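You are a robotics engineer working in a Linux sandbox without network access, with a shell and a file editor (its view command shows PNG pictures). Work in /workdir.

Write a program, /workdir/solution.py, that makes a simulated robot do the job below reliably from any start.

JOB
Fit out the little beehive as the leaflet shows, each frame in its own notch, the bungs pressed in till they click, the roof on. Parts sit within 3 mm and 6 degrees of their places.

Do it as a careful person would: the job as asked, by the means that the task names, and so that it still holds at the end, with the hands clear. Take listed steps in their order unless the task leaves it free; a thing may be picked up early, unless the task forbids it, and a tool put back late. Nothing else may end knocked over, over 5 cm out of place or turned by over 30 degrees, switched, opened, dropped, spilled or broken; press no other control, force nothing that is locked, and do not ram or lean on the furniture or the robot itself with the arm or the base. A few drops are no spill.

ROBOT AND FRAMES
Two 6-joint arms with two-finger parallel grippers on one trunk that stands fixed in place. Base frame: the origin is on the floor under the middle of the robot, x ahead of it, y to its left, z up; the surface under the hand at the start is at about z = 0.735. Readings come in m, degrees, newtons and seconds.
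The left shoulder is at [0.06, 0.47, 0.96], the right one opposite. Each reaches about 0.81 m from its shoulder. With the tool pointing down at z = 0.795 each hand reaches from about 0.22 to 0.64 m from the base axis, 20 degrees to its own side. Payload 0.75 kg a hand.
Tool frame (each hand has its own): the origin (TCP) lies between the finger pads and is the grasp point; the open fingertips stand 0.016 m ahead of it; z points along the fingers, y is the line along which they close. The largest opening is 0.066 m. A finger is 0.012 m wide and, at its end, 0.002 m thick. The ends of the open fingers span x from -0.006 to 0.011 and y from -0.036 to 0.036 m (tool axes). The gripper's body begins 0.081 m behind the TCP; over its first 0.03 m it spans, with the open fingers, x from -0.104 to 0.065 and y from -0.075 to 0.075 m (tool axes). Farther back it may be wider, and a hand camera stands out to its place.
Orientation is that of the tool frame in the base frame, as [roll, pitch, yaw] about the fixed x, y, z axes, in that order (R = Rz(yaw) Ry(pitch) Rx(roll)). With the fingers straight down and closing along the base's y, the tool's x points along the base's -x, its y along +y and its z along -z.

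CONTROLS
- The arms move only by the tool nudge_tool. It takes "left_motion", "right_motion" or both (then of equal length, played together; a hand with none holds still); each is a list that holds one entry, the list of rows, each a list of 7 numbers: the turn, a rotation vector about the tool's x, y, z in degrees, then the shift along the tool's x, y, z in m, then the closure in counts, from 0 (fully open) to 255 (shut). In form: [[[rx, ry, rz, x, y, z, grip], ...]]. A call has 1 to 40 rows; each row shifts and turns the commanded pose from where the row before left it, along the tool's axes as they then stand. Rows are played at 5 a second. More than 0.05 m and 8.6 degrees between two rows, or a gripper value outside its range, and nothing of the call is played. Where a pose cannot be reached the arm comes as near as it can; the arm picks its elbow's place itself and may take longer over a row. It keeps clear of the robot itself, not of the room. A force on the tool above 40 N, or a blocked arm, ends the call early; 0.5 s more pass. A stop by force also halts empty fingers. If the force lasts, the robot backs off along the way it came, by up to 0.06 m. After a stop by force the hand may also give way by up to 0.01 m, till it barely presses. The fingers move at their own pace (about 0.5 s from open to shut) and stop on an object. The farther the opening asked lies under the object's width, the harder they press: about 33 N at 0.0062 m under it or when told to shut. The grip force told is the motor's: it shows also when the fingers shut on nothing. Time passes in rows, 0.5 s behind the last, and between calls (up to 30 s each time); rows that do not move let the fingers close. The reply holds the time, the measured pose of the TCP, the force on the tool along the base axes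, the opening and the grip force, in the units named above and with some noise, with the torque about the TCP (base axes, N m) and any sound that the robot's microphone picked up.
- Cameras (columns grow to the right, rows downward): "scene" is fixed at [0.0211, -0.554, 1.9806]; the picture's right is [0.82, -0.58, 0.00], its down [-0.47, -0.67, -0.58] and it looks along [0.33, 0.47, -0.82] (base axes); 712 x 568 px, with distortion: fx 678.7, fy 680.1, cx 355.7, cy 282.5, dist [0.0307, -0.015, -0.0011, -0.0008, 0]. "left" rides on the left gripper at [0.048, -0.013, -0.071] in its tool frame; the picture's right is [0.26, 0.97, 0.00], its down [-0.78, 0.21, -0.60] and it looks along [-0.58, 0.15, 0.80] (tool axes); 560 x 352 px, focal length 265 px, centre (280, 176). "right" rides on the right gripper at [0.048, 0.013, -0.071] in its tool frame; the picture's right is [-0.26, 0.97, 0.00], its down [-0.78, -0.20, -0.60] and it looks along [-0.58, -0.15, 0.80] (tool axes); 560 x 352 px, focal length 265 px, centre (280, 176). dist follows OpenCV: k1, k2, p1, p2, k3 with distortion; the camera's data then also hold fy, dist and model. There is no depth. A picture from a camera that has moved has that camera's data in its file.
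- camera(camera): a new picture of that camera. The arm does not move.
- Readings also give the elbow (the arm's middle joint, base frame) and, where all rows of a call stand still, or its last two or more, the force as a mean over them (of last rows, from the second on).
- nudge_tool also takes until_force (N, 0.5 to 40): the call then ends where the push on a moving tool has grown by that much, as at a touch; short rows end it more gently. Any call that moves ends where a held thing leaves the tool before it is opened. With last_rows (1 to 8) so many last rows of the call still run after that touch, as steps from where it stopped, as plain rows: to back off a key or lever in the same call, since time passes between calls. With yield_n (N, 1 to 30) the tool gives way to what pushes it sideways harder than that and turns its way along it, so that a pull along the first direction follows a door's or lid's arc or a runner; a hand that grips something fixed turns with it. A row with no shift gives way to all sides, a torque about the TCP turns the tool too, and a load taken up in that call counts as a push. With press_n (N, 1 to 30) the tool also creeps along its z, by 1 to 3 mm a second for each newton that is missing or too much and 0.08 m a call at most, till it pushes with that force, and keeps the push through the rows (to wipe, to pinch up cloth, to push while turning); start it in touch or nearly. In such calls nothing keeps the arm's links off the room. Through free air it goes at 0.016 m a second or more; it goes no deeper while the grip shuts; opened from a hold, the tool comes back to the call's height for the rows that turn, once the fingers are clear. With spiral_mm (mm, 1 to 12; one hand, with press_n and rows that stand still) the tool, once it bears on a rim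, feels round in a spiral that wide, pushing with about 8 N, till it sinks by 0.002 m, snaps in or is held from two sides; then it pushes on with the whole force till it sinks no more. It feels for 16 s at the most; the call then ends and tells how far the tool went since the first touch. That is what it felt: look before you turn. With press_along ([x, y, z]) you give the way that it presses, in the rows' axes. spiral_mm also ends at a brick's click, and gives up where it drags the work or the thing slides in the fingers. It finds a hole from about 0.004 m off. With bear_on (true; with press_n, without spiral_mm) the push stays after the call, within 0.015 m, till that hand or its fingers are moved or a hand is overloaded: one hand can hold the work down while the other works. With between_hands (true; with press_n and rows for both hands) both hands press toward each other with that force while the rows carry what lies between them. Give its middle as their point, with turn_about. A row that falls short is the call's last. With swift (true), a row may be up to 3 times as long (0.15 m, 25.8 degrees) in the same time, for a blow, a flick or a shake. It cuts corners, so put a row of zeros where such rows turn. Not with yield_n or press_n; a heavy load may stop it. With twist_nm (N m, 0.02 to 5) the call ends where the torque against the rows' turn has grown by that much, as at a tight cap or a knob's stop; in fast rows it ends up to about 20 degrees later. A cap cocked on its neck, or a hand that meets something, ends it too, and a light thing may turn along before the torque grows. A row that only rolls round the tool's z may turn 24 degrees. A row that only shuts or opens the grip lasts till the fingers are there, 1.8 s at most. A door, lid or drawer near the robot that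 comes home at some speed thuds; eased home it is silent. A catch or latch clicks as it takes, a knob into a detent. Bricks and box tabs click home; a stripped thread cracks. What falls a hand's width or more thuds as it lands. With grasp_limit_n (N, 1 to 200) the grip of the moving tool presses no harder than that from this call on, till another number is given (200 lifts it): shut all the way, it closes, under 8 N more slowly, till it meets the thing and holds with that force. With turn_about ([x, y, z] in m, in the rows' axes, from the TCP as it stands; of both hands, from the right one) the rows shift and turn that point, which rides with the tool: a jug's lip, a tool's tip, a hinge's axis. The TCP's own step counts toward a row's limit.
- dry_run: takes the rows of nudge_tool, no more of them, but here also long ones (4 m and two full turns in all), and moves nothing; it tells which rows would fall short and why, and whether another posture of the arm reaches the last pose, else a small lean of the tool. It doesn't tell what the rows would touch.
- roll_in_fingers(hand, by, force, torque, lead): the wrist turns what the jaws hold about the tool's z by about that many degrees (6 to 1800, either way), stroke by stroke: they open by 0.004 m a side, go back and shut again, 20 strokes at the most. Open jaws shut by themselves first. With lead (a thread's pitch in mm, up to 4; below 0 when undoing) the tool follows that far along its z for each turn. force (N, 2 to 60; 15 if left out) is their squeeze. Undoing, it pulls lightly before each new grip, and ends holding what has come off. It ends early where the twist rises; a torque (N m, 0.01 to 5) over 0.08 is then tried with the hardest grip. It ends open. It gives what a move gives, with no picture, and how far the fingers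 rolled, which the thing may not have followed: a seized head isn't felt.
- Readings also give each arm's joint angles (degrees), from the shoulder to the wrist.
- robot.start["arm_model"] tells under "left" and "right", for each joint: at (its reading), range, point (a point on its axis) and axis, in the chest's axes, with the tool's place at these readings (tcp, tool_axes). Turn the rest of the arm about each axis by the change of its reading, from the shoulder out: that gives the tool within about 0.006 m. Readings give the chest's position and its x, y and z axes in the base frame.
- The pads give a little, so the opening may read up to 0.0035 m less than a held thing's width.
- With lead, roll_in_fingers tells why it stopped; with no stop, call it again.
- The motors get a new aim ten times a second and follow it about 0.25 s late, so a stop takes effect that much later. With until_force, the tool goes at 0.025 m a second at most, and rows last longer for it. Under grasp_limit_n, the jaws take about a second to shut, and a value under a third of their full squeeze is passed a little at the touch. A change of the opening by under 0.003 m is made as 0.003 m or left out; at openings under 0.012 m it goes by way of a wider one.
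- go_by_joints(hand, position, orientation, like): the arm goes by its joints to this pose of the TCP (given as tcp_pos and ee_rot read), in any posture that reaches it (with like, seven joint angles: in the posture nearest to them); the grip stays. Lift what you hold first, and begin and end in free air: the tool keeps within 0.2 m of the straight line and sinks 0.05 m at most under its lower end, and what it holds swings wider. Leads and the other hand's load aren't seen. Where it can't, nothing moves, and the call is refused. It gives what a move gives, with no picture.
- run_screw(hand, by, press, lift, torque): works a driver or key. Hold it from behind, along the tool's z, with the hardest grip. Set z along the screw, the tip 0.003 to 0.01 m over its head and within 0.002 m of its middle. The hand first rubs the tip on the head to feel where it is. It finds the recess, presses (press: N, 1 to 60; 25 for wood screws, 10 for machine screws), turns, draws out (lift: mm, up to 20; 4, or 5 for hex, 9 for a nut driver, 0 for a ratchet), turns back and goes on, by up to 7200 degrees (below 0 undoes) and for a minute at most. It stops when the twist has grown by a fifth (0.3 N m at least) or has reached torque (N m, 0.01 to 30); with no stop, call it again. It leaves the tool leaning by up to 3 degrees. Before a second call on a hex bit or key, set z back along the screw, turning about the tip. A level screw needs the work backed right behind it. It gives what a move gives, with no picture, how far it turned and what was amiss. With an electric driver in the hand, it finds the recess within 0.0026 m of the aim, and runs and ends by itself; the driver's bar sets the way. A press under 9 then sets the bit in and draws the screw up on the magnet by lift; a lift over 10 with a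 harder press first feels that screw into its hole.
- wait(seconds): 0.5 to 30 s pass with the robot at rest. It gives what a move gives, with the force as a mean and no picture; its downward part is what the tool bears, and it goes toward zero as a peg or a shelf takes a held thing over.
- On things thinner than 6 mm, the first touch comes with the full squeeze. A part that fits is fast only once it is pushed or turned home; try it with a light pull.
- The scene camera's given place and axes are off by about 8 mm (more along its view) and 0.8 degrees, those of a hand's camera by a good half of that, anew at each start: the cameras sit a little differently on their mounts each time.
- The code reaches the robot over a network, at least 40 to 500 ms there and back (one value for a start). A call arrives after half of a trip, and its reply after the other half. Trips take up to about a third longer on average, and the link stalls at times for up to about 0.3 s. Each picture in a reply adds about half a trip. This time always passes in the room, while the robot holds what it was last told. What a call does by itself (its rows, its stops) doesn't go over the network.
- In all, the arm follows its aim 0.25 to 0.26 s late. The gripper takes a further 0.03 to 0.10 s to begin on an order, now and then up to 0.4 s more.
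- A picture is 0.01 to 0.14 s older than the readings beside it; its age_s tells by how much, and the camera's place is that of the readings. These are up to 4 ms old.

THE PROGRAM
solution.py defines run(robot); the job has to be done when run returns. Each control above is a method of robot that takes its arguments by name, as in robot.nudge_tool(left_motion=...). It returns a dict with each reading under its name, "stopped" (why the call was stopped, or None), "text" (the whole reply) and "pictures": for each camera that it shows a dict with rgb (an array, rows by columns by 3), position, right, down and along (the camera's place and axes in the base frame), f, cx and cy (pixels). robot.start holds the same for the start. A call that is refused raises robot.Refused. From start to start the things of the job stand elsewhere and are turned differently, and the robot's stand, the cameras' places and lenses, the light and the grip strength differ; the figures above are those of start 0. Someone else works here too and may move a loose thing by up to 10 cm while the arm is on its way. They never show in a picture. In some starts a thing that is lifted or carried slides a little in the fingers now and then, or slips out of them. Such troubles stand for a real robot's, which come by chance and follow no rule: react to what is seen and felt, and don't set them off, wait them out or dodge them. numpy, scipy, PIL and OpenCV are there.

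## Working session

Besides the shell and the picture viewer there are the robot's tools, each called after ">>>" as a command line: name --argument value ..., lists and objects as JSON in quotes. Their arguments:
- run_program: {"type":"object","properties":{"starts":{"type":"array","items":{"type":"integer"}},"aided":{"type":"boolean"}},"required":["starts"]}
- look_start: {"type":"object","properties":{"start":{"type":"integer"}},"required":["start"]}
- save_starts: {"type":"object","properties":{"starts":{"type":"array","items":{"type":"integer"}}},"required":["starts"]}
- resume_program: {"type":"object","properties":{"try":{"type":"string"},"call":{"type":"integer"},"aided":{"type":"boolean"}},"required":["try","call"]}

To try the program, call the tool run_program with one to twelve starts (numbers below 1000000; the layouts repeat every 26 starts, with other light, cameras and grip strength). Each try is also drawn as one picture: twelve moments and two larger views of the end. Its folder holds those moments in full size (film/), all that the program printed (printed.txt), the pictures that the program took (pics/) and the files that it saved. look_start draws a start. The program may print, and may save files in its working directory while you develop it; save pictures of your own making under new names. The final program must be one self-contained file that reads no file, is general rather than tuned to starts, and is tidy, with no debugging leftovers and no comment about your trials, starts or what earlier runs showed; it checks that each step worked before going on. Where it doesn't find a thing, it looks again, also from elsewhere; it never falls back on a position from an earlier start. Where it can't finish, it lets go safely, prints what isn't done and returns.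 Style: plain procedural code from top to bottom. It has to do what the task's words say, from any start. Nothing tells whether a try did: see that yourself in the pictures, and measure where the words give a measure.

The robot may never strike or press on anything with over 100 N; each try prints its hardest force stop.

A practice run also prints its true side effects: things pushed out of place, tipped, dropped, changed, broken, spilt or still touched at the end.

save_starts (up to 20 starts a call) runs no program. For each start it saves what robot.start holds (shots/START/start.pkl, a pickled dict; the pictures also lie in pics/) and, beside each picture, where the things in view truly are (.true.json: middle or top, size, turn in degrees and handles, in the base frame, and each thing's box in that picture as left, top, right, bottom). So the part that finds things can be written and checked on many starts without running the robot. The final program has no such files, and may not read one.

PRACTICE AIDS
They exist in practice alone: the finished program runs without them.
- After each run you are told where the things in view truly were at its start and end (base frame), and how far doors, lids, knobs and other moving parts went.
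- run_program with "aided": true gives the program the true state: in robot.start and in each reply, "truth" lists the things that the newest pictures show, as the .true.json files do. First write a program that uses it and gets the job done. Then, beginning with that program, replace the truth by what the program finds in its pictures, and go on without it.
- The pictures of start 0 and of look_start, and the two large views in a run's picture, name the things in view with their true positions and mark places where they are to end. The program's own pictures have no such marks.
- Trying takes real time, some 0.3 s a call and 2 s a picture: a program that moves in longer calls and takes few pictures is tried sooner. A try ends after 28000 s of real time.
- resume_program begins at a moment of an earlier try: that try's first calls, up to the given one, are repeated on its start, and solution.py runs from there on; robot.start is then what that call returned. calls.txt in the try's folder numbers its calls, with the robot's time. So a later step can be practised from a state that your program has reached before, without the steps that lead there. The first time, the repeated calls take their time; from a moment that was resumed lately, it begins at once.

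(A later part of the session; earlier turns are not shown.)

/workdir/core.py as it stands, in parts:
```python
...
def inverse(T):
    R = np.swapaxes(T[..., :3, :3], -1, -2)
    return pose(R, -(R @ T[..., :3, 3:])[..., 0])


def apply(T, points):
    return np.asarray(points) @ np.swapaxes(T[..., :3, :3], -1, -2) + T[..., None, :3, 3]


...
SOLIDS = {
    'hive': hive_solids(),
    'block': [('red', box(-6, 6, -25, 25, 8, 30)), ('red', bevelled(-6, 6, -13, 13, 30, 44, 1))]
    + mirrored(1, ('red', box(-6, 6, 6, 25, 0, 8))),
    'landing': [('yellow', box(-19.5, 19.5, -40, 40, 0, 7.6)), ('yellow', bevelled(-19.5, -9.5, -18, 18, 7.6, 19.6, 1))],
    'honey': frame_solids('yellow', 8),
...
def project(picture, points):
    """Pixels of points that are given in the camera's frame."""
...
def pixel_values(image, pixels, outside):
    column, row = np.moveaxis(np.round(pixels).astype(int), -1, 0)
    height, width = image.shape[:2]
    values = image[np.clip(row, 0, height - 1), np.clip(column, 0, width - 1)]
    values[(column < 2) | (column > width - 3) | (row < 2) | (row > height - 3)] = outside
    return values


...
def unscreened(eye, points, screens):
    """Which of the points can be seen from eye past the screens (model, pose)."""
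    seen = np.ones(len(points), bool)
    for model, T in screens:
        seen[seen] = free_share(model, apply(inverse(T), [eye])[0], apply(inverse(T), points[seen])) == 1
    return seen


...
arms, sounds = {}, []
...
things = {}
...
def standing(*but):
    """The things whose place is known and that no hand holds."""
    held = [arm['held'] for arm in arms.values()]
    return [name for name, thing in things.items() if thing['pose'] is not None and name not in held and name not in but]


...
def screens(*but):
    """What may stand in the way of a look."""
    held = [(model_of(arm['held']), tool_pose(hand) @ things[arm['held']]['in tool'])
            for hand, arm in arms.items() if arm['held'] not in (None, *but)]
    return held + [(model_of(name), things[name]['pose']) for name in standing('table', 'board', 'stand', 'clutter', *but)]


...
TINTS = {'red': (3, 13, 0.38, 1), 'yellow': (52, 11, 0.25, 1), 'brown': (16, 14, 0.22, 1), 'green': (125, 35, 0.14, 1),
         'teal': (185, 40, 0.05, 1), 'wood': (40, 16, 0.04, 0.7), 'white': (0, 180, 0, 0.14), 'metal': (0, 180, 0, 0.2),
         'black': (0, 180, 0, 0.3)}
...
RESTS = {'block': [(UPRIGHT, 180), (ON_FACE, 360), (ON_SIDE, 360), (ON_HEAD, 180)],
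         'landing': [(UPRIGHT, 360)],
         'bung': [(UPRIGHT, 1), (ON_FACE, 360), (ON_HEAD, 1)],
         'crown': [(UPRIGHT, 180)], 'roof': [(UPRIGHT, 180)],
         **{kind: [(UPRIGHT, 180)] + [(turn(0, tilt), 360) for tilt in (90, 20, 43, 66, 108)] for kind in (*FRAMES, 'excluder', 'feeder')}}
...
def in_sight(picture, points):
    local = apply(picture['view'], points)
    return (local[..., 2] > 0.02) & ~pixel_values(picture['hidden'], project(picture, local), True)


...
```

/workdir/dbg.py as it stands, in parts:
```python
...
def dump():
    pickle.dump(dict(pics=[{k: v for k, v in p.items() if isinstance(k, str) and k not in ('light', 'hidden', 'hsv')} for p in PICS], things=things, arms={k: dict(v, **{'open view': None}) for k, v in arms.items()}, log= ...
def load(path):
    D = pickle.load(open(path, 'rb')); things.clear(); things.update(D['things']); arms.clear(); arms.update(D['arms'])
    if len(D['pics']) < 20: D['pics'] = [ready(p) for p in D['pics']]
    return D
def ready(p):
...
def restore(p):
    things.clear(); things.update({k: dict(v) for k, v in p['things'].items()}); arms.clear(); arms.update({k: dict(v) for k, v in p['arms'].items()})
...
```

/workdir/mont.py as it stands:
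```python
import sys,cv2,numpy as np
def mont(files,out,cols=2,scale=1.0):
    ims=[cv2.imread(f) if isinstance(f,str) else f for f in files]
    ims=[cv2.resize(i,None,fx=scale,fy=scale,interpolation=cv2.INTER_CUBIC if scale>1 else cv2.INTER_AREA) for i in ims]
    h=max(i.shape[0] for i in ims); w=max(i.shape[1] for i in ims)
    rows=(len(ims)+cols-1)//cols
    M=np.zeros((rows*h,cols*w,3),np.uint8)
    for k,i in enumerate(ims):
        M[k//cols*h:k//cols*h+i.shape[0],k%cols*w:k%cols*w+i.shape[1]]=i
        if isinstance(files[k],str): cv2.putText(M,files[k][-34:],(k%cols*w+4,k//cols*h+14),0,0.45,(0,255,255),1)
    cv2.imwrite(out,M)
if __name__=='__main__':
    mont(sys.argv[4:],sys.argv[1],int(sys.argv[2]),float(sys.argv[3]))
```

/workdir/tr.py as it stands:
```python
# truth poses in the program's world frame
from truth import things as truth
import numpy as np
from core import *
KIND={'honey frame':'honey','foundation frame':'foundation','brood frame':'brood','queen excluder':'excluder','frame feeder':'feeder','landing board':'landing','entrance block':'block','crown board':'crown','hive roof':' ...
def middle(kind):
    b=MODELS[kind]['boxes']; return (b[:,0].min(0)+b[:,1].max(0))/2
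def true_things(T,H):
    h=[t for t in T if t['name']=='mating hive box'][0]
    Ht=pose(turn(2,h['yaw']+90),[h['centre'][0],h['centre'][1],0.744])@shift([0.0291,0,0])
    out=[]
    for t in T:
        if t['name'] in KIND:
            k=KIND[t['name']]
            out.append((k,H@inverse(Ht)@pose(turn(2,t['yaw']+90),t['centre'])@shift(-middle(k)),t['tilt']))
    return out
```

View /workdir/runs/040_start42/film.png

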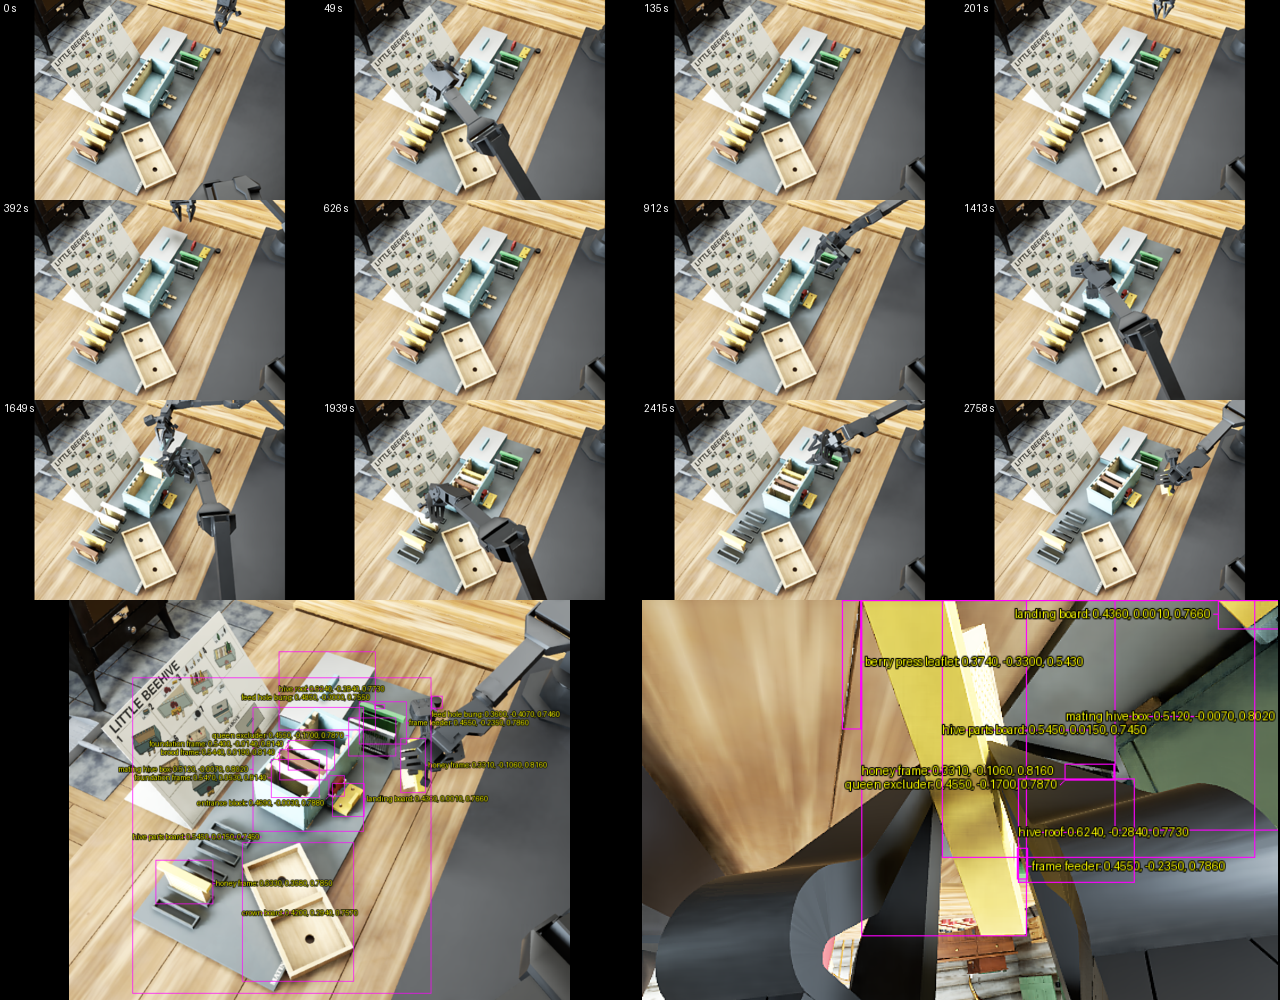

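```bash
cd /workdir && head -60 runs/040_start42/notes.txt | cut -c1-200; grep -n "spot frame\|PLAN frame\|confirm frame" runs/040_start42/notes.txt | cut -c1-200 | tail -60; cat vw.py; cat t51.py
```

```text
[17 53s] misfits left [1.3  0.1  0.92 0.3  0.27 0.48]
[34 122s] misfits right [0.53 1.32 4.79 2.8  3.79 1.61]
[57 208s] holder 0 foundation score 0.70 n 456 strain 0.3 at [642.  192.5 744.4  -0.4  -0.2   0.4]
[57 208s] holder 1 foundation score 0.68 n 578 strain 0.6 at [641.3 245.8 744.6   0.4   0.1   0.3]
[57 208s] holder 2 foundation score 0.65 n 614 strain 0.4 at [641.2 297.5 744.5   0.2  -0.1   0.4]
[57 208s] holder 3 foundation score 0.60 n 799 strain 0.7 at [641.2 347.9 744.3  -0.8  -0.1   0.3]
[57 208s] holder 4 brood score 0.78 n 839 strain 0.4 at [640.8 401.1 744.6  -0.1  -0.    0.3]
[57 208s] holder 5 excluder score 0.83 n 478 strain 0.8 at [ 465.6 -181.4  743.5   -0.6   -0.1    0.4]
[57 208s] spot roof 9 score 0.74 n 1584 strain 0.1 at [ 634.6 -291.2  743.7   -0.4    0.1    0.2]
[57 208s] spot feeder 9 score 0.85 n 779 strain 0.1 at [ 465.9 -245.5  743.5   -0.    -0.     0.3]
[57 208s] spot crown board 9 score 0.72 n 2047 strain 6.8 at [428.3 283.8 741.9  -2.3  -1.2  52.4]
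[57 208s] spot frame 5 9 NOT FOUND
[57 208s] spot frame 1 9 NOT FOUND
[57 208s] spot landing board 9 score 0.78 n 414 strain 0.1 at [ 431.6 -370.8  744.     0.2    0.1    0.3]
[57 208s] spot entrance block 9 score 0.73 n 301 strain 0.1 at [ 502.2 -380.9  743.9   -1.3   -0.3    0.7]
[57 208s] spot first bung 9 score 0.74 n 172 strain 0.2 at [ 496.8 -311.4  744.1   -2.6   -1.9   -1.2]
[57 208s] spot second bung 9 score 0.83 n 134 strain 0.2 at [ 373.  -418.6  734.5   -2.2   -2.9    0.8]
[69 285s] spot frame 5 13 NOT FOUND
[69 285s] spot frame 1 13 NOT FOUND
[81 359s] spot frame 5 17 NOT FOUND
[81 359s] spot frame 1 17 NOT FOUND
[81 359s] CHECKPOINT
[83 392s] confirm entrance block score 0.72 n 148 strain 0.3 at [ 502.  -381.   744.4   -0.7   -0.     0.8]
[90 426s] spot frame 5 2 score 0.55 n 387 strain 5.2 at [620.9  61.4 780.    0.2   1.   90.1]
[99 473s] spot frame 1 2 NOT FOUND
[104 497s] spot frame 1 4 NOT FOUND
[118 564s] spot frame 1 8 NOT FOUND
[139 656s] spot frame 1 16 NOT FOUND
[139 656s] PLAN entrance block right 4.533 (1, 0) [ 513.8 -380.2  791.2 -179.2  -30.  -179.6] True
[141 686s] before entrance block score 0.66 n 117 strain 0.1 at [ 502.3 -381.   744.3   -0.6    0.2    0.7] [ 0.2 -0.1 -0.1  0.1  0.2 -0.1] opening 0.048
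   lower 0.7 0.4 -14.2 r0.4 o0 f2 | 0.4 -0.0 -8.6 r0.3 o0 f2 | 1.1 0.0 -4.7 r0.4 o0 f3 | 0.8 -0.5 -2.1 r0.4 o0 f3 | -0.1 -0.6 -0.1 r0.1 o0 f3 (5)
[147 694s] closed 0.0248 0.026
[149 696s] held entrance block 1 score 0.82 n 68 [-0.   0.   1.3 -0.2 -1.5  0.2] width 24.8 SLID
[149 696s] way grade 1 84
[151 713s] watch 86 [404.3 264.3 901.9  93.6   5.   18.5]
[155 725s] base score 0.70 n 722 strain 1.0 [-0.3  0.2 -0.   0.1 -0.2  0. ]
[155 725s] base score 0.74 n 579 strain 0.4 [ 0.3  0.  -0.3 -0.  -0.1  0. ]
[155 725s] held entrance block 2 score 0.84 n 120 [ 0.1 -0.1  0.1 -0.1  1.3  0.3] width 24.8 
   lower 1.7 0.3 -31.8 r0.4 o0 f4 | 0.1 0.8 -26.8 r0.2 o0 f3 | 0.4 2.3 -21.5 r0.4 o0 f2 | -0.3 1.0 -19.6 r0.6 o0 f3 | -0.6 -1.4 -19.0 r0.5 o1 f8 | -0.7 -1.4 -19.0 r0.5 o3 f7 | -1.0 -1.2 -18.8 r0.7 o4 
[164 733s] base score 0.68 n 721 strain 0.8 [-0.   0.5 -0.3  0.1 -0.2  0. ]
[164 733s] base score 0.71 n 576 strain 0.3 [ 0.3  0.  -0.4 -0.1 -0.  -0. ]
[164 733s] held entrance block 2 score 0.80 n 83 [-0.  -0.   0.1 -0.1 -0.1 -0.2] width 24.8 
[164 733s] gate 0.018 end -0.002 heights 16.4 16.7 [-1.  -0.9 16.5 -0.3  0.4  0.3]
   lower 0.6 0.2 -30.1 r0.2 o0 f3 | 0.5 -0.1 -26.0 r0.3 o0 f3 | 0.2 0.3 -12.3 r0.3 o1 f3 | 0.3 0.1 -8.7 r0.3 o0 f3 | 0.2 0.1 -4.9 r0.4 o0 f3 | 0.3 0.1 -2.2 r0.4 o0 f3 | -0.1 -0.2 -2.1 r0.3 o3 f5 | -0.
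[180 748s] base score 0.66 n 714 strain 0.9 [-0.2  0.2 -0.   0.1 -0.2  0. ]
[180 748s] base score 0.73 n 432 strain 0.2 [-0.   0.2 -0.3 -0.   0.  -0. ]
[180 748s] held entrance block 2 score 0.72 n 68 [ 0.  -0.  -0.1 -0.  -0.   0. ] width 24.8 
[180 748s] gate 0.018 end -0.002 heights -0.2 -0.0 [-0.8 -0.1 -0.1  0.2 -0.1 -0.1]
[180 748s] seated entrance block drop 0 attempt 1
[184 763s] way grade 2 24
[186 770s] hive 2 score 0.69 n 1252 [ 0.6 -0.   0.  -0.   0.  -0. ]
[186 770s] confirm entrance block score 0.76 n 101 strain 0.3 at [493.5   4.9 766.9  -0.2   0.7 180. ]
[186 770s] MISS entrance block [ 0.84 -0.15  1.06] 0.784
[186 770s] MISS entrance block [ 0.84 -0.15  1.06] 0.784
[186 770s] CHECKPOINT
[188 774s] confirm landing board score 0.78 n 187 strain 0.1 at [ 431.9 -370.8  744.5    0.1    0.     0.4]
[188 774s] PLAN landing board right 4.643 (1, 0) [ 406.2 -371.   765.3 -179.8  -50.     0.2] True
[190 784s] before landing board score 0.83 n 242 strain 0.5 at [ 432.  -370.   744.2    0.1   -0.1    0.4] [ 0.1  0.7 -0.4 -0.  -0.1  0. ] opening 0.058
   lower -1.0 -0.8 -14.7 r0.3 o0 f2 | 1.3 0.2 -10.6 r0.4 o0 f4 | 1.1 -0.1 -5.9 r1.0 o0 f4 | -0.3 0.5 -4.0 r1.7 o1 f4 | 0.2 0.8 -0.8 r1.9 o0 f4 | 0.2 -0.2 -0.5 r2.2 o2 f4 (6)
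[197 793s] closed 0.035 0.036
95:[308 1321s] spot frame 5 2 NOT FOUND
96:[316 1364s] spot frame 5 4 NOT FOUND
97:[325 1413s] spot frame 5 8 NOT FOUND
99:[345 1503s] spot frame 5 16 NOT FOUND
101:[353 1566s] spot frame 5 2 NOT FOUND
102:[357 1582s] spot frame 5 4 score 0.80 n 548 strain 0.3 at [ 641.5  297.6  744.3   -0.6    0.2 -179.8]
103:[357 1582s] PLAN frame 5 left 8.925 (1, 0) [ 617.5  296.7  826.9 -179.   -55.2   -0.6] True
129:[415 1690s] confirm frame 5 score 0.80 n 230 strain 0.1 at [ 565.6  -34.3  773.     0.1   -0.2 -179.4]
133:[418 1707s] confirm frame 4 score 0.66 n 211 strain 0.1 at [642.  192.6 744.7  -0.3  -0.2   0.4]
134:[418 1707s] PLAN frame 4 left 5.522 (1, 0) [631.  193.  829.4 179.6 -45.2   0.7] True
160:[481 1805s] confirm frame 4 score 0.69 n 210 strain 0.3 at [565.2  -0.7 773.6  -0.7  -0.1   0.1]
164:[483 1810s] confirm frame 3 score 0.83 n 102 strain 0.2 at [640.8 400.9 744.4   0.1  -0.1   0.2]
165:[483 1810s] PLAN frame 3 left 4.806 (1, 0) [ 631.2  400.7  828.4 -179.8  -35.1    0.1] True
191:[546 1907s] confirm frame 3 score 0.96 n 83 strain 0.1 at [564.6  34.4 774.1   0.3  -0.4   0.3]
195:[550 1929s] confirm frame 2 score 0.81 n 187 strain 0.3 at [641.5 245.5 744.6   0.7   0.1   0.3]
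196:[550 1929s] PLAN frame 2 left 3.076 (1, 0) [ 632.8  244.5  829.4 -179.2  -29.9   -0. ] True
222:[613 2024s] confirm frame 2 score 0.85 n 127 strain 0.3 at [564.7  68.3 775.6   0.7   0.2   0.7]
226:[619 2057s] spot frame 1 2 NOT FOUND
227:[627 2101s] spot frame 1 4 NOT FOUND
228:[642 2173s] spot frame 1 8 NOT FOUND
229:[662 2262s] spot frame 1 16 NOT FOUND
231:[671 2321s] spot frame 1 2 score 0.76 n 86 strain 0.2 at [564.1  -4.4 774.4  20.4  -0.1   0.3]
233:[674 2338s] confirm frame 1 score 0.92 n 46 strain 0.0 at [564.1  -4.6 774.4  20.2  -0.1   0.4]
236:[677 2348s] confirm frame 1 score 0.92 n 52 strain 0.0 at [564.1  -4.4 774.4  20.3  -0.1   0.4]
238:[679 2352s] confirm frame 1 score 0.91 n 45 strain 0.0 at [564.1  -4.5 774.4  20.4  -0.1   0.4]
241:[682 2362s] confirm frame 1 score 0.89 n 52 strain 0.0 at [564.1  -4.5 774.4  20.4  -0.1   0.4]
243:[684 2365s] confirm frame 1 score 0.75 n 57 strain 0.0 at [564.1  -4.3 774.4  20.4  -0.1   0.4]
246:[687 2375s] confirm frame 1 score 0.94 n 53 strain 0.0 at [564.1  -4.4 774.4  20.4  -0.    0.4]
248:[689 2380s] confirm frame 1 score 0.47 n 98 strain 0.0 at [564.2  -3.9 774.5  20.7  -0.1   0.4]
251:[692 2390s] confirm frame 1 score 0.92 n 46 strain 0.0 at [564.2  -3.9 774.5  20.7  -0.1   0.4]
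253:[694 2394s] confirm frame 1 score 0.47 n 133 strain 0.1 at [563.9  -3.9 774.5  20.8  -0.    0.6]
256:[697 2404s] confirm frame 1 score 0.70 n 62 strain 0.0 at [563.9  -3.7 774.7  20.9  -0.1   0.5]
258:[699 2407s] confirm frame 1 score 0.78 n 54 strain 0.0 at [563.9  -3.7 774.7  20.9  -0.1   0.4]
261:[705 2437s] confirm frame 1 score 0.73 n 57 strain 0.0 at [563.7  -3.7 774.8  21.   -0.1   0.5]
263:[707 2441s] confirm frame 1 score 0.94 n 25 strain 0.0 at [563.8  -3.8 774.7  20.9  -0.2   0.5]
266:[710 2451s] confirm frame 1 score 0.48 n 92 strain 0.0 at [563.4  -3.6 774.4  21.1  -0.1   0.5]
268:[712 2454s] confirm frame 1 score 0.84 n 24 strain 0.0 at [563.4  -3.5 774.5  21.   -0.2   0.6]
271:[715 2466s] confirm frame 1 score 0.66 n 112 strain 0.4 at [562.2  -3.  774.8  21.6  -0.5   0.5]
273:[717 2470s] confirm frame 1 score 0.63 n 115 strain 0.1 at [562.7  -3.  774.8  21.6  -0.5   0.5]
276:[721 2494s] confirm frame 1 score 0.70 n 44 strain 0.1 at [562.8  -2.7 775.2  21.6  -0.6   0.5]
278:[724 2506s] confirm frame 1 score 0.76 n 59 strain 0.0 at [562.7  -2.7 775.2  21.6  -0.6   0.4]
281:[727 2517s] confirm frame 1 score 0.73 n 68 strain 0.0 at [562.7  -2.7 775.2  21.7  -0.6   0.3]
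283:[729 2521s] confirm frame 1 score 0.78 n 63 strain 0.0 at [563.   -2.6 775.2  21.8  -0.7   0.3]
286:[732 2532s] confirm frame 1 score 0.79 n 55 strain 0.0 at [563.   -2.6 775.3  21.7  -0.7   0.3]
288:[734 2536s] confirm frame 1 score 0.92 n 43 strain 0.0 at [563.   -2.6 775.1  21.8  -0.6   0.3]
291:[737 2546s] confirm frame 1 score 0.66 n 65 strain 0.0 at [563.   -2.4 775.1  21.8  -0.6   0.3]
293:[739 2551s] confirm frame 1 score 0.63 n 132 strain 6.7 at [561.6   4.5 775.2  26.3  -0.2   0.3]
296:[742 2562s] confirm frame 1 score 0.50 n 182 strain 0.0 at [561.3   4.5 775.2  26.3  -0.3   0.5]
298:[746 2583s] confirm frame 1 score 0.52 n 171 strain 0.1 at [561.8   4.5 775.1  26.2  -0.3   0.4]
301:[749 2592s] confirm frame 1 score 0.54 n 177 strain 0.2 at [561.7   5.1 775.2  26.6  -0.3   0.4]
303:[751 2596s] confirm frame 1 score 0.58 n 189 strain 6.9 at [562.1   2.  773.7  24.8  -0.3   0.2]
306:[754 2608s] confirm frame 1 score 0.69 n 129 strain 3.1 at [562.7   4.2 773.2  25.8  -0.5   0.3]
308:[756 2612s] confirm frame 1 score 0.52 n 131 strain 3.0 at [563.    1.8 772.1  25.4  -0.7   0.4]
311:[759 2623s] confirm frame 1 score 0.70 n 146 strain 1.5 at [562.7   3.3 771.5  26.   -0.7   0.5]
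313:[761 2627s] confirm frame 1 score 0.66 n 87 strain 0.1 at [562.9   3.7 771.8  26.1  -0.7   0.7]
316:[764 2637s] confirm frame 1 score 0.59 n 112 strain 1.2 at [562.9   5.1 772.3  27.   -0.5   0.6]
318:[766 2641s] confirm frame 1 score 0.51 n 151 strain 0.1 at [563.1   4.6 772.   26.9  -0.6   0.6]
321:[769 2650s] confirm frame 1 score 0.54 n 174 strain 0.2 at [562.7   5.  772.4  27.2  -0.5   0.6]
323:[771 2654s] confirm frame 1 score 0.54 n 102 strain 1.2 at [562.5   3.8 771.6  27.5  -0.8   0.6]
324:[771 2654s] PLAN frame 1 right 14.54 (0.6, 10) [559.6 -38.1 852.1 150.   22.8 168.4] False
# vw.py run name call... : pictures with the estimate of a thing (as noted at the NEXT picture / or same) drawn in
import sys
exec(open('core.py').read()); exec(open('dbg.py').read())
from mont import mont
D=load('runs/%s/log.pkl'%sys.argv[1]); name=sys.argv[2]; ims=[]
P=D['pics']
for k,p in enumerate(P):
    if p['call'] in map(int,sys.argv[3:]):
        restore(p); p=ready(p); n=P[min(k+1,len(P)-1)]
        hand=next((h for h,a in arms.items() if a['held']==name),None)
        T=tool_pose(hand)@n['things'][name]['in tool'] if hand else n['things'][name]['pose']
        if T is None: T=things[name]['pose']
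        ims.append(draw(p,[(model_of(name),T)] if T is not None else [],scale=1.6 if 'q' in p else 1)); cv2.putText(ims[-1],str(p['call']),(5,20),0,0.7,(0,255,255),2)
mont(ims,'v/m.png',2)
# detector benchmark: t51.py names(comma) runs-glob 'old=>new'...
import sys,glob
src=open('core.py').read()
for a in sys.argv[3:]:
    x,y=a.split('=>'); assert x in src,x; src=src.replace(x,y)
exec(src); exec(open('dbg.py').read())
def note(*a): pass
from tr import true_things, truth
_refine=refine; FITS=[]
def refine(*a,**k):
    f=_refine(*a,**k); FITS.append(f); return f
want=sys.argv[1].split(',')
def prepare(path):
    D=load(path); s=int(path.split('start')[1][:-4]); H=things['hive']['pose']
    for n in list(things):
        if n not in ('hive','board','table','clutter','leaflet','stand'): del things[n]
    for n,k,_ in homes(): put_thing(n,k,None)
    pics=D['pics']
    for h in HANDS: arms[h]['held']=None
    spot_held_frames(pics)
    return pics,true_things(truth(s),H),H
if __name__=='__main__':
  for path in sorted(sum((glob.glob('v/det/'+g+'.pkl') for g in sys.argv[2].split(',')),[])):
    pics,tt,H=prepare(path); out=[]
    for name in missing():
        k=things[name]['kind']
        def err(T): return min(np.linalg.norm(apply(T,[middle_of(k)])[0]-apply(U,[middle_of(k)])[0]) for kk,U,_ in tt if kk==k)*1000
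        if k not in want and want!=['all']:
            if k in('roof','feeder','crown'): things[name].update(pose=[U for kk,U,_ in tt if kk==k][0])
            continue
        t=time.time(); FITS.clear(); blinds=screens(name)
        ok=spot_part(name,pics,H[:3,3]-0.1*X,1)
        F=sorted(FITS,key=merit,reverse=True)
        good=[f for f in F if err(f['pose'])<8]; bad=[f for f in F if err(f['pose'])>=8]
        sh=lambda f:'%.2f n%d t%.2f up%.1f'%(f['score'],f['count'],tint_share(pics,k,f['pose'],blinds),f['pose'][2,2])
        T=things[name]['pose']; tl=[tl for kk,U,tl in tt if kk==k]
        print(path[6:-4],k,'%.0fs'%(time.time()-t),'err %.1f tilt %.0f/%s'%(err(T),np.degrees(np.arccos(T[2,2])),tl) if ok else 'NOT FOUND','| good',[sh(f) for f in good[:1]],'bad',[sh(f) for f in bad[:1]],flush=True)
```

```bash
cd /workdir && grep -h "holder" runs/040*/notes.txt runs/037*/notes.txt | awk '{print $4,$5,$7}' | paste - - - - - - ; ls runs/040_start42/pics | head -40
```

```text
0 foundation 0.83	1 foundation 0.77	2 honey 0.77	3 honey 0.77	4 brood 0.79	5 excluder 0.84
0 foundation 0.91	1 foundation 0.84	2 honey 0.83	3 honey 0.80	4 brood 0.85	5 excluder 0.80
0 foundation 0.79	1 foundation 0.84	2 honey 0.89	3 honey 0.77	4 brood 0.80	5 excluder 0.76
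0 foundation 0.80	1 foundation 0.84	2 honey 0.74	3 honey 0.73	4 brood 0.75	5 excluder 0.83
0 foundation 0.75	1 foundation 0.72	2 honey 0.74	3 honey 0.73	4 brood 0.74	5 excluder 0.68
0 foundation 0.81	1 foundation 0.76	2 honey 0.82	3 honey 0.80	4 brood 0.77	5 excluder 0.68
0 foundation 0.76	1 foundation 0.70	2 honey 0.77	3 honey 0.70	4 brood 0.79	5 excluder 0.79
0 foundation 0.78	1 foundation 0.77	2 honey 0.77	3 honey 0.82	4 brood 0.78	5 excluder 0.76
0 foundation 0.70	1 foundation 0.68	2 foundation 0.65	3 foundation 0.60	4 brood 0.78	5 excluder 0.83
0 foundation 0.61	1 foundation 0.58	2 honey 0.67	3 honey 0.66	4 brood 0.76	5 excluder 0.77
0 foundation 0.78	1 foundation 0.75	2 honey 0.68	3 honey 0.68	4 brood 0.67	5 excluder 0.72
0 foundation 0.66	1 foundation 0.70	2 honey 0.77	3 honey 0.79	4 brood 0.85	5 excluder 0.81
0 foundation 0.80	1 foundation 0.72	2 honey 0.74	3 honey 0.78	4 brood 0.68	5 excluder 0.74
0 foundation 0.68	1 foundation 0.68	2 honey 0.66	3 honey 0.65	4 brood 0.69	5 excluder 0.77
0 foundation 0.88	1 foundation 0.78	2 honey 0.75	3 honey 0.77	4 brood 0.88	5 excluder 0.87
0 foundation 0.68	1 foundation 0.65	2 honey 0.61	3 honey 0.68	4 brood 0.75	5 excluder 0.74
0 foundation 0.91	1 foundation 0.85	2 honey 0.76	3 honey 0.79	4 brood 0.89	5 excluder 0.72
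0 foundation 0.78	1 foundation 0.72	2 honey 0.71	3 honey 0.76	4 brood 0.81	5 excluder 0.77
0 foundation 0.81	1 foundation 0.76	2 honey 0.66	3 honey 0.77	4 brood 0.73	5 excluder 0.70
0 foundation 0.83	1 foundation 0.72	2 honey 0.71	3 honey 0.71	4 brood 0.77	5 excluder 0.79
0 foundation 0.85	1 foundation 0.84	2 honey 0.82	3 honey 0.78	4 brood 0.82	5 excluder 0.81
0 foundation 0.81	1 foundation 0.73	2 honey 0.70	3 honey 0.72	4 brood 0.74	5 excluder 0.79
000_left.json
000_left.png
000_right.json
000_right.png
000_scene.json
000_scene.png
004_scene.json
004_scene.png
008_left.json
008_left.png
011_left.json
011_left.png
013_left.json
013_left.png
017_left.json
017_left.png
020_left.json
020_left.png
022_left.json
022_left.png
028_right.json
028_right.png
032_right.json
032_right.png
035_right.json
035_right.png
039_right.json
039_right.png
042_right.json
042_right.png
046_right.json
046_right.png
053_left.json
053_left.png
055_left.json
055_left.png
058_left.json
058_left.png
062_left.json
062_left.png
```

```bash
cd /workdir && cat mont.py && cat > t61.py <<'E'
import sys
exec(open('core.py').read()); exec(open('dbg.py').read())
from mont import mont
D=load('runs/%s/log.pkl'%sys.argv[1])
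P=[p for p in D['pics'] if int(sys.argv[2])<=p['call']<=int(sys.argv[3])]
ims=[]
for p in P:
    im=p['rgb'][...,::-1].copy()
    if 'q' in p: im=im[::-1,::-1].copy()
    cv2.putText(im,'%d %s'%(p['call'],p['camera']),(5,20),0,0.7,(0,0,255),2); ims.append(im)
mont(ims,'v/m.png',3)
E
python3 t61.py 040_start42 35 57
```

```text
import sys,cv2,numpy as np
def mont(files,out,cols=2,scale=1.0):
    ims=[cv2.imread(f) if isinstance(f,str) else f for f in files]
    ims=[cv2.resize(i,None,fx=scale,fy=scale,interpolation=cv2.INTER_CUBIC if scale>1 else cv2.INTER_AREA) for i in ims]
    h=max(i.shape[0] for i in ims); w=max(i.shape[1] for i in ims)
    rows=(len(ims)+cols-1)//cols
    M=np.zeros((rows*h,cols*w,3),np.uint8)
    for k,i in enumerate(ims):
        M[k//cols*h:k//cols*h+i.shape[0],k%cols*w:k%cols*w+i.shape[1]]=i
        if isinstance(files[k],str): cv2.putText(M,files[k][-34:],(k%cols*w+4,k//cols*h+14),0,0.45,(0,255,255),1)
    cv2.imwrite(out,M)
if __name__=='__main__':
    mont(sys.argv[4:],sys.argv[1],int(sys.argv[2]),float(sys.argv[3]))
```

View /workdir/v/m.png

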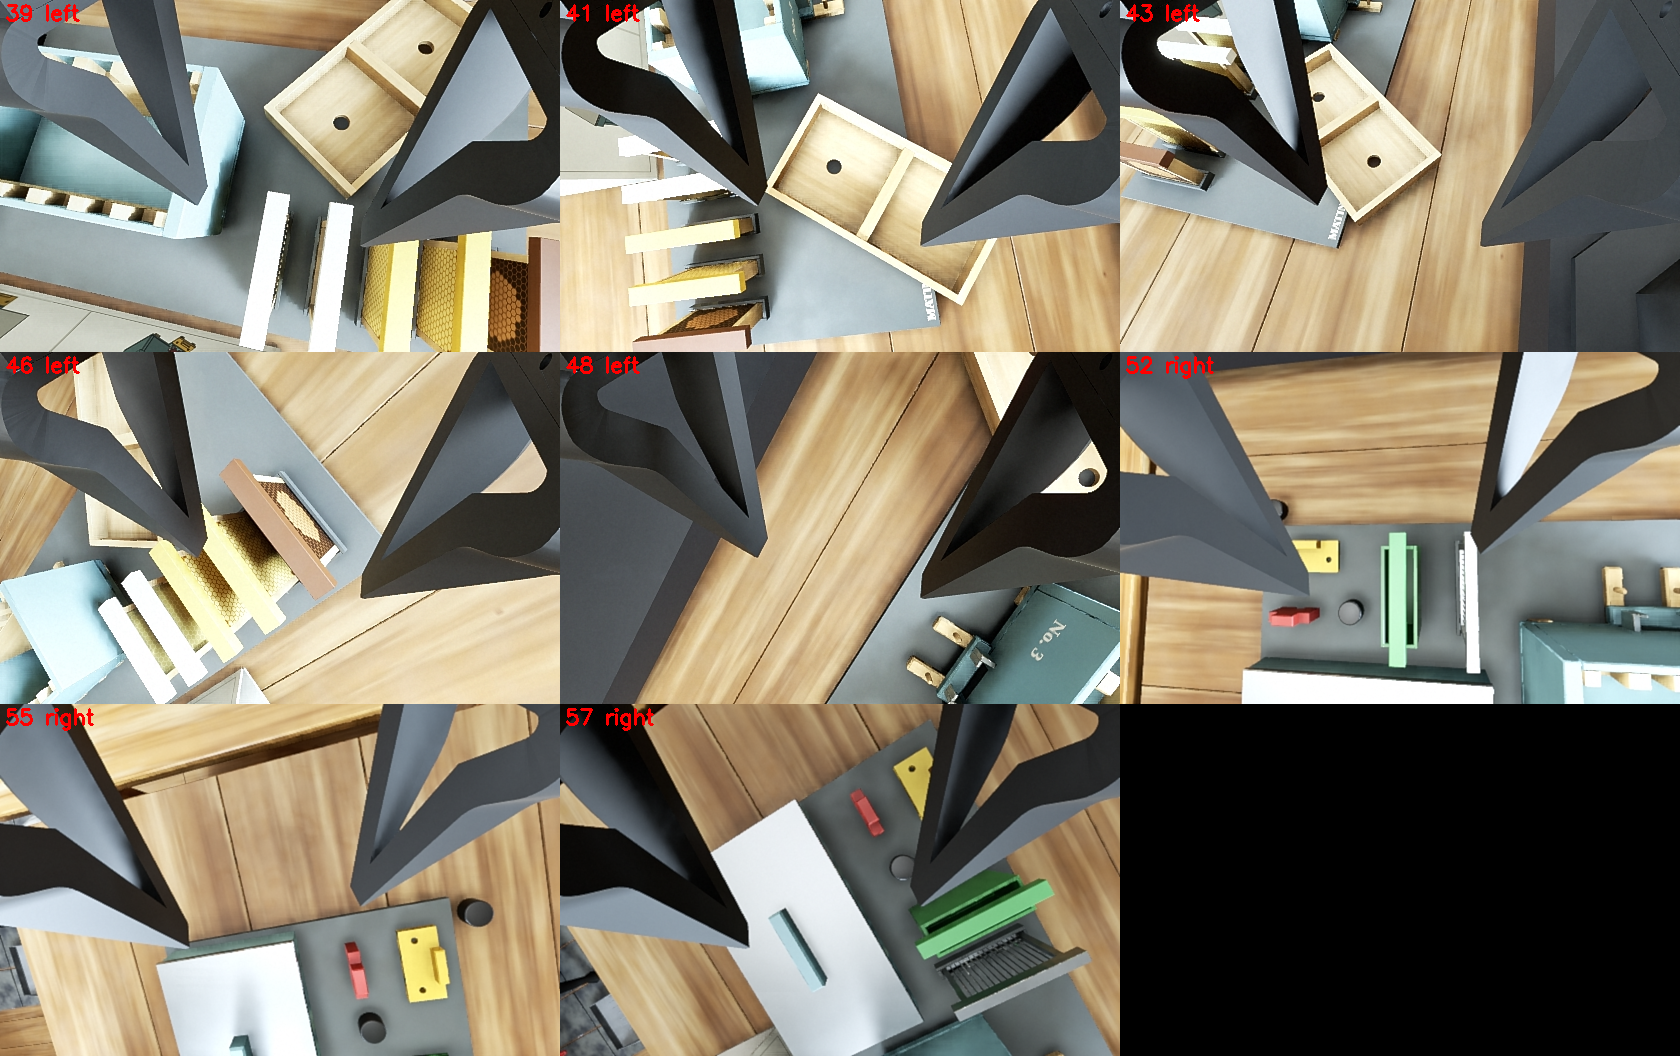

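```bash
cd /workdir && cat > t62.py <<'E'
# colour statistics of the first solids, per run
import sys,glob
exec(open('core.py').read()); exec(open('dbg.py').read())
def note(*a): pass
out={}
for path in sorted(sum((glob.glob('runs/%s*/log.pkl'%a) for a in sys.argv[1:]),[])):
    D=pickle.load(open(path,'rb')); P=D['pics']
    P=[p for p in P if 'q' in p and 'frame 1' in p['things']]
    if not P: continue
    first=next((p for p in P if 'clutter' not in p['things']),None)
    if first is None: continue
    T0=first['things']
    for n,p in enumerate(P):
        if n>7 and n%3: continue
        restore(p)
        if 'clutter' in things: things.clear(); things.update({k:dict(v) for k,v in T0.items()})
        if any(a['held'] for a in arms.values()): continue
        r=ready(p)
        for name in standing():
            kind=things[name]['kind']
            if kind not in RESTS: continue
            tint,corners=SOLIDS[kind][0]; T=things[name]['pose']
            pts=apply(T,(corners.min(0)+np.ptp(corners,axis=0)*list(itertools.product((0.2,0.5,0.8),repeat=3)))/1000)
            ok=in_sight(r,pts)&unscreened(inverse(r['view'])[:3,3],pts,screens(name))
            if ok.sum()>8:
                v=pixel_values(r['hsv'],project(r,apply(r['view'],pts[ok])),-1)
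                out.setdefault((path[5:-8],kind),[]).append(v)
    del D,P
pickle.dump(out,open('v/tints.pkl','wb'))
E
time python3 t62.py 034 037 040; python3 - <<'E'
import pickle,numpy as np,os
os.chdir('/workdir')
exec(open('core.py').read())
out=pickle.load(open('v/tints.pkl','rb'))
runs=sorted({r for r,_ in out})
kinds=list(RESTS)
print(' '*12,*['%-17s'%k for k in kinds])
for r in runs:
    row=[]
    for k in kinds:
        if (r,k) not in out: row.append(' '*17); continue
        v=np.vstack(out[r,k]); h,s,lo,hi=TINTS[SOLIDS[k][0][0]]
        ok=(np.abs((v[:,0]-h+180)%360-180)<=s)&(v[:,1]>=lo)&(v[:,1]<=hi)
        row.append('%3.0f %.2f %3.0f %3.0f%%'%(np.median((v[:,0]-h+180)%360-180)+h,np.median(v[:,1]),np.median(v[:,2]),100*ok.mean()))
    print('%-12s'%r,*row)
E
```

```text
             block             landing           bung              crown             roof              honey             foundation        brood             excluder          feeder           
034_start0     3 0.68 184 100%  49 0.55 233  94% -86 0.03 120 100%  41 0.19 219  94% 193 0.17 216  98%  55 0.30 248  86% -28 0.01 255  98%  20 0.25 194  81% -133 0.02 212  97% 130 0.21 227 100%
034_start2     4 0.72  98 100%  47 0.65 216 100%  29 0.10  74  79%  38 0.28 220  99% 179 0.17 174 100%  51 0.48 247  99%  31 0.03 244  96%  21 0.46 180 100%  39 0.08 150  78% 115 0.30 191 100%
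034_start3     3 0.65  98  97%  50 0.57 220 100%  43 0.02 105  95%  38 0.28 214  98% 187 0.14 223 100%  49 0.48 227 100%  32 0.05 231  90%  21 0.49 164 100%  65 0.02 229  99% 124 0.28 206 100%
034_start9     3 0.62 106  99%  48 0.55 218  98%  36 0.02  89  97%  40 0.26 219  93% 186 0.20 172 100%  53 0.46 241  99%  39 0.02 248  98%  22 0.40 181  95% -155 0.04 179  95% 125 0.35 183 100%
037_start10    5 0.77 104 100%  49 0.56 238  99%  31 0.11  88  90%  42 0.25 228  98% 178 0.13 207 100%  53 0.42 243  97% 112 0.01 245  98%  23 0.41 184  95%  38 0.06 186  90% 115 0.37 208 100%
037_start13    3 0.62  93  97%  48 0.62 191  97%  33 0.05  92  90%  41 0.25 210  98% 185 0.17 189 100%  51 0.50 229  98%  56 0.01 234  98%  22 0.42 164  98%  80 0.03 171  92% 121 0.33 187 100%
037_start14    4 0.72 101  98%  51 0.49 219 100%  49 0.02  83  94%  40 0.32 208  94% 185 0.20 191 100%  50 0.55 234  99%  45 0.05 237 100%  20 0.48 147  94% 152 0.02 197 100% 124 0.33 190 100%
037_start20    4 0.77 111 100%  51 0.58 224  99%  40 0.05 102  83%  43 0.31 203  93% 184 0.18 191 100%  54 0.46 251 100%  52 0.00 254  98%  22 0.48 169 100% 121 0.02 219  98% 121 0.31 190 100%
037_start21    3 0.80  92 100%  50 0.62 224  99% -141 0.03 108 100%  39 0.24 228  94% 187 0.19 190 100%  53 0.42 254 100%  30 0.00 254 100%  20 0.39 188  90%  99 0.01 234  93% 127 0.25 219 100%
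037_start23    2 0.67 102  99%  48 0.59 202  97% -13 0.03  77  94%  40 0.25 217  95% 188 0.17 143  99%  52 0.37 233  96% -158 0.02 233  98%  20 0.36 179  91% -158 0.03 180  91% 127 0.32 185  96%
037_start6     5 0.68 121  91%  51 0.55 218  98%  87 0.03 104  95%  45 0.26 184  93% 185 0.22 163 100%  56 0.44 212 100% -158 0.05 229 100%  23 0.43 150 100% 136 0.01 245 100% 123 0.33 201 100%
037_start8     1 0.66 129  99%  51 0.51 251  88% -89 0.09 141 100%  43 0.29 205 100% 202 0.17 239  75%  53 0.42 229  99%  78 0.04 227  93%  24 0.46 170 100% -66 0.00 251 100% 143 0.19 234  84%
040_start30    2 0.84  81 100%  48 0.59 222  97% -14 0.03  82 100%  42 0.32 183  98% 189 0.21 177 100%  55 0.46 228 100% -169 0.03 254 100%  21 0.44 156 100%  26 0.03 193  98% 123 0.31 198 100%
040_start31    3 0.83  82 100%  49 0.65 176 100% -148 0.04  76  92%  40 0.32 212  96% 190 0.25 147 100%  51 0.51 239 100%  49 0.04 242  99%  21 0.46 160 100%  59 0.03 177  97% 126 0.40 165 100%
040_start33    6 0.64 143 100%  45 0.60 223  95%  34 0.16 120  92%  42 0.23 236  95% 164 0.13 167  63%  51 0.30 253  69%  44 0.02 249  97%  27 0.40 201 100%  33 0.10 239  89%  96 0.23 221  89%
040_start34    6 0.63 113  98%  47 0.62 211  99%  32 0.14  92  85%  41 0.25 204  96% 171 0.14 179  99%  51 0.36 221  98%  61 0.01 224  93%  24 0.44 170 100%  58 0.04 215  88% 110 0.28 206 100%
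040_start37    4 0.73 118  96%  54 0.54 254  98%  22 0.07 124  98%  38 0.25 204  99% 187 0.12 239  90%  50 0.28 240  89%  21 0.02 233 100%  23 0.40 191 100%  32 0.01 238  87% 118 0.24 218  87%
040_start38    5 0.68 129 100%  51 0.48 226  95%  52 0.06 102 100%  42 0.25 232  84% 177 0.14 195 100%  56 0.31 253  61%  54 0.01 254  93%  25 0.42 186 100%  79 0.02 218  98% 118 0.22 201 100%
040_start40    3 0.64 126  99%  49 0.52 229  99% -15 0.03  94  93%  43 0.17 217  90% 188 0.13 219 100%  56 0.28 235  76% -166 0.02 238 100%  22 0.31 174 100%  32 0.01 238 100% 124 0.23 217  95%
040_start41    3 0.75 102  99%  50 0.58 229  96%  11 0.05  94  95%  48 0.21 217  89% 190 0.16 199 100%  58 0.39 244 100%  41 0.03 254  94%  22 0.46 165 100%  32 0.03 210  93% 121 0.29 204 100%
040_start42    2 0.56 107  98%  49 0.54 208  99%  51 0.04  72  97%  43 0.27 196  90% 190 0.18 222 100%  59 0.22 248  39% -105 0.01 254 100%  25 0.27 198  74%  73 0.03 180  97% 131 0.37 201 100%
040_start43    2 0.69 120 100%  49 0.52 210  88%   9 0.07  70  75%  40 0.20 224  90% 195 0.22 192  99%  53 0.24 236  35%  27 0.01 235 100%  27 0.36 199  84% -127 0.07 249 100% 137 0.24 215 100%
040_start44    4 0.73 106 100%  49 0.53 240  99%  28 0.07 110 100%  43 0.25 220  98% 180 0.12 199 100%  54 0.42 252 100%  53 0.00 254 100%  22 0.44 180 100%  34 0.04 195  93% 116 0.34 188 100%
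040_start53    3 0.53 152  94%  50 0.46 239  96%  54 0.03 104  97%  49 0.12 253  56% 188 0.18 198  99%  59 0.27 254  53%   3 0.00 254  99%  22 0.36 206  78%  69 0.01 217  92% 123 0.28 199 100%
real	0m14.068s
user	0m12.717s
sys	0m1.678s
```

```bash
cd /workdir && for s in 31 34 38 40 41 44 43 37; do echo == $s; grep -n "PLAN roof" -A60 runs/040_start$s/notes.txt | grep "PLAN\|held\|gate\|centre\|MISS\|seated\|HIVE" | tail -9 | cut -c1-170; done
```

```text
== 31
402-[899 1922s] held roof 1 score 0.74 n 533 [-1.1 -0.2 -0.3 -1.6 -0.5 -0.2] width 16.0 
403-[899 1922s] gate 0.009 end 0.0018 heights -1.5 2.8 [ 1.4  0.6  0.6 -0.2 -1.3 -0.5]
404-[899 1922s] centre [-1.43 -0.62 -0.  ]
405-[900 1925s] centre [-1.26 -0.4  -0.  ]
406-[901 1926s] centre [-1.22 -0.37 -0.  ]
407-[902 1927s] centre [-0.06  0.8  -0.  ]
408-[902 1927s] seated roof drop 0.0018 attempt 0
411-[909 1958s] MISS roof [-2.11 -0.07  0.77] 0.6297
412-[909 1958s] MISS roof [-2.11 -0.07  0.77] 0.6297
== 34
434-[972 2059s] held roof 1 score 0.75 n 456 [-0.1 -0.2 -0.3 -1.1  0.1 -0.5] width 15.7 
435-[972 2059s] gate 0.009 end 0.0018 heights 0.9 4.3 [ 1.6  0.8  2.6  0.1 -1.1 -0.2]
436-[972 2059s] centre [-1.58 -0.85 -0.  ]
437-[973 2062s] centre [-0.89 -1.24 -0.  ]
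438-[974 2063s] centre [-0.73 -1.15 -0.  ]
439-[975 2064s] centre [ 0.27 -0.68 -0.  ]
440-[975 2064s] seated roof drop 0.0018 attempt 0
443-[981 2088s] MISS roof [-0.46  1.4   0.71] 0.55
444-[981 2088s] MISS roof [-0.46  1.4   0.71] 0.55
== 38
410-[917 1879s] centre [-1.2 -1.2 -0. ]
411-[918 1882s] centre [-1.52 -0.88 -0.  ]
412-[919 1883s] centre [-0.38 -1.04 -0.  ]
413-[920 1884s] centre [-0.25 -1.13 -0.  ]
414-[921 1885s] centre [ 0.68  0.43 -0.  ]
415-[921 1885s] seated roof drop 0.0018 attempt 0
417-[927 1910s] HIVE MOVED [-0.2  0.4  0.   0.   0.   0.5]
419-[927 1910s] MISS roof [-0.37  1.76  0.25] 0.2641
420-[927 1910s] MISS roof [-0.37  1.76  0.25] 0.2641
== 40
394-[884 1821s] gate 0.033 end 0.025 heights 22.7 24.6 [-0.2 -0.6 23.7  0.3  0.1  0.1]
398-[891 1828s] held roof 1 score 0.70 n 420 [-0.7 -0.1 -0.  -1.   0.8 -0.4] width 15.9 
399-[891 1828s] gate 0.009 end 0.0018 heights -1.8 3.0 [-1.5 -1.1  0.6 -0.5  0.8 -0.5]
400-[891 1828s] centre [-1.48 -1.13 -0.  ]
401-[892 1830s] centre [-1.64 -1.13 -0.  ]
402-[893 1832s] centre [ 0.04 -0.8  -0.  ]
403-[893 1832s] seated roof drop 0.0018 attempt 0
406-[900 1863s] MISS roof [-1.44  1.26  1.07] 0.1981
407-[900 1863s] MISS roof [-1.44  1.26  1.07] 0.1981
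== 41
406-[926 2043s] gate 0.033 end 0.025 heights 18.7 21.2 [-0.5 -0.8 20.  -0.5 -0.1  0.1]
410-[940 2060s] held roof 1 score 0.74 n 481 [-0.2 -0.1 -0.3 -1.2 -0.3 -0.8] width 15.6 
411-[940 2060s] gate 0.009 end 0.0018 heights -0.8 4.2 [ 1.1  1.5  1.7  0.1 -1.8  0.3]
412-[940 2060s] centre [-1.14 -1.52 -0.  ]
413-[941 2063s] centre [-0.25 -0.24 -0.  ]
414-[941 2063s] seated roof drop 0.0018 attempt 0
416-[948 2094s] HIVE MOVED [-0.3  0.7  0.   0.   0.   0.4]
418-[948 2094s] MISS roof [-0.57  0.21  0.44] 0.7157
419-[948 2094s] MISS roof [-0.57  0.21  0.44] 0.7157
== 44
395-[877 1777s] centre [-1.37  0.98 -0.  ]
396-[878 1780s] centre [-1.66  0.8  -0.  ]
397-[879 1781s] centre [-1.6   0.46 -0.  ]
398-[880 1782s] centre [-1.15  0.22 -0.  ]
399-[881 1783s] centre [-1.16  0.22 -0.  ]
400-[882 1784s] centre [-0.21  0.08 -0.  ]
401-[882 1784s] seated roof drop 0.0018 attempt 0
404-[889 1816s] MISS roof [-0.33  0.7   0.39] 0.5095
405-[889 1816s] MISS roof [-0.33  0.7   0.39] 0.5095
== 43
407-[914 1560s] held roof 1 score 0.67 n 432 [ 0.2  0.4  0.2 -0.3 -0.2 -0. ] width 15.6 
408-[914 1560s] gate 0.033 end 0.025 heights 23.2 27.5 [ 0.7 -0.1 25.3 -0.7  0.3 -0.4]
412-[930 1572s] held roof 1 score 0.72 n 433 [-0.3  0.3  0.1 -1.1 -0.1 -0.3] width 15.6 
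413-[930 1572s] gate 0.009 end 0.0018 heights 0.5 3.7 [ 0.7  0.   2.1 -0.3 -0.7 -0.1]
414-[930 1572s] centre [-0.67  0.01 -0.  ]
415-[930 1572s] seated roof drop 0.0018 attempt 0
417-[937 1600s] HIVE MOVED [-0.2  1.4  0.   0.   0.   0.5]
419-[937 1600s] MISS roof [0.32 1.33 0.51] 0.6248
420-[937 1600s] MISS roof [0.32 1.33 0.51] 0.6248
== 37
410-[936 1734s] held roof 1 score 0.48 n 547 [-0.5 -0.4 -0.3 -0.7 -0.3 -0.8] width 15.7 
411-[936 1734s] gate 0.033 end 0.025 heights 16.6 22.3 [ 1.3  1.3 19.5  1.1  0.2  0.3]
415-[947 1744s] held roof 1 score 0.50 n 529 [-0.8 -0.1 -0.4 -0.   0.1  0.7] width 15.7 
416-[947 1744s] gate 0.009 end 0.0018 heights -0.3 2.9 [-0.   1.   1.3  0.3 -0.7 -0.4]
417-[947 1744s] centre [-0.01  1.03 -0.  ]
418-[948 1746s] centre [ 0.39  0.51 -0.  ]
419-[948 1746s] seated roof drop 0.0018 attempt 0
422-[954 1766s] MISS roof [-0.32  1.32  1.27] 1.42
423-[954 1766s] MISS roof [-0.32  1.32  1.27] 1.42
```

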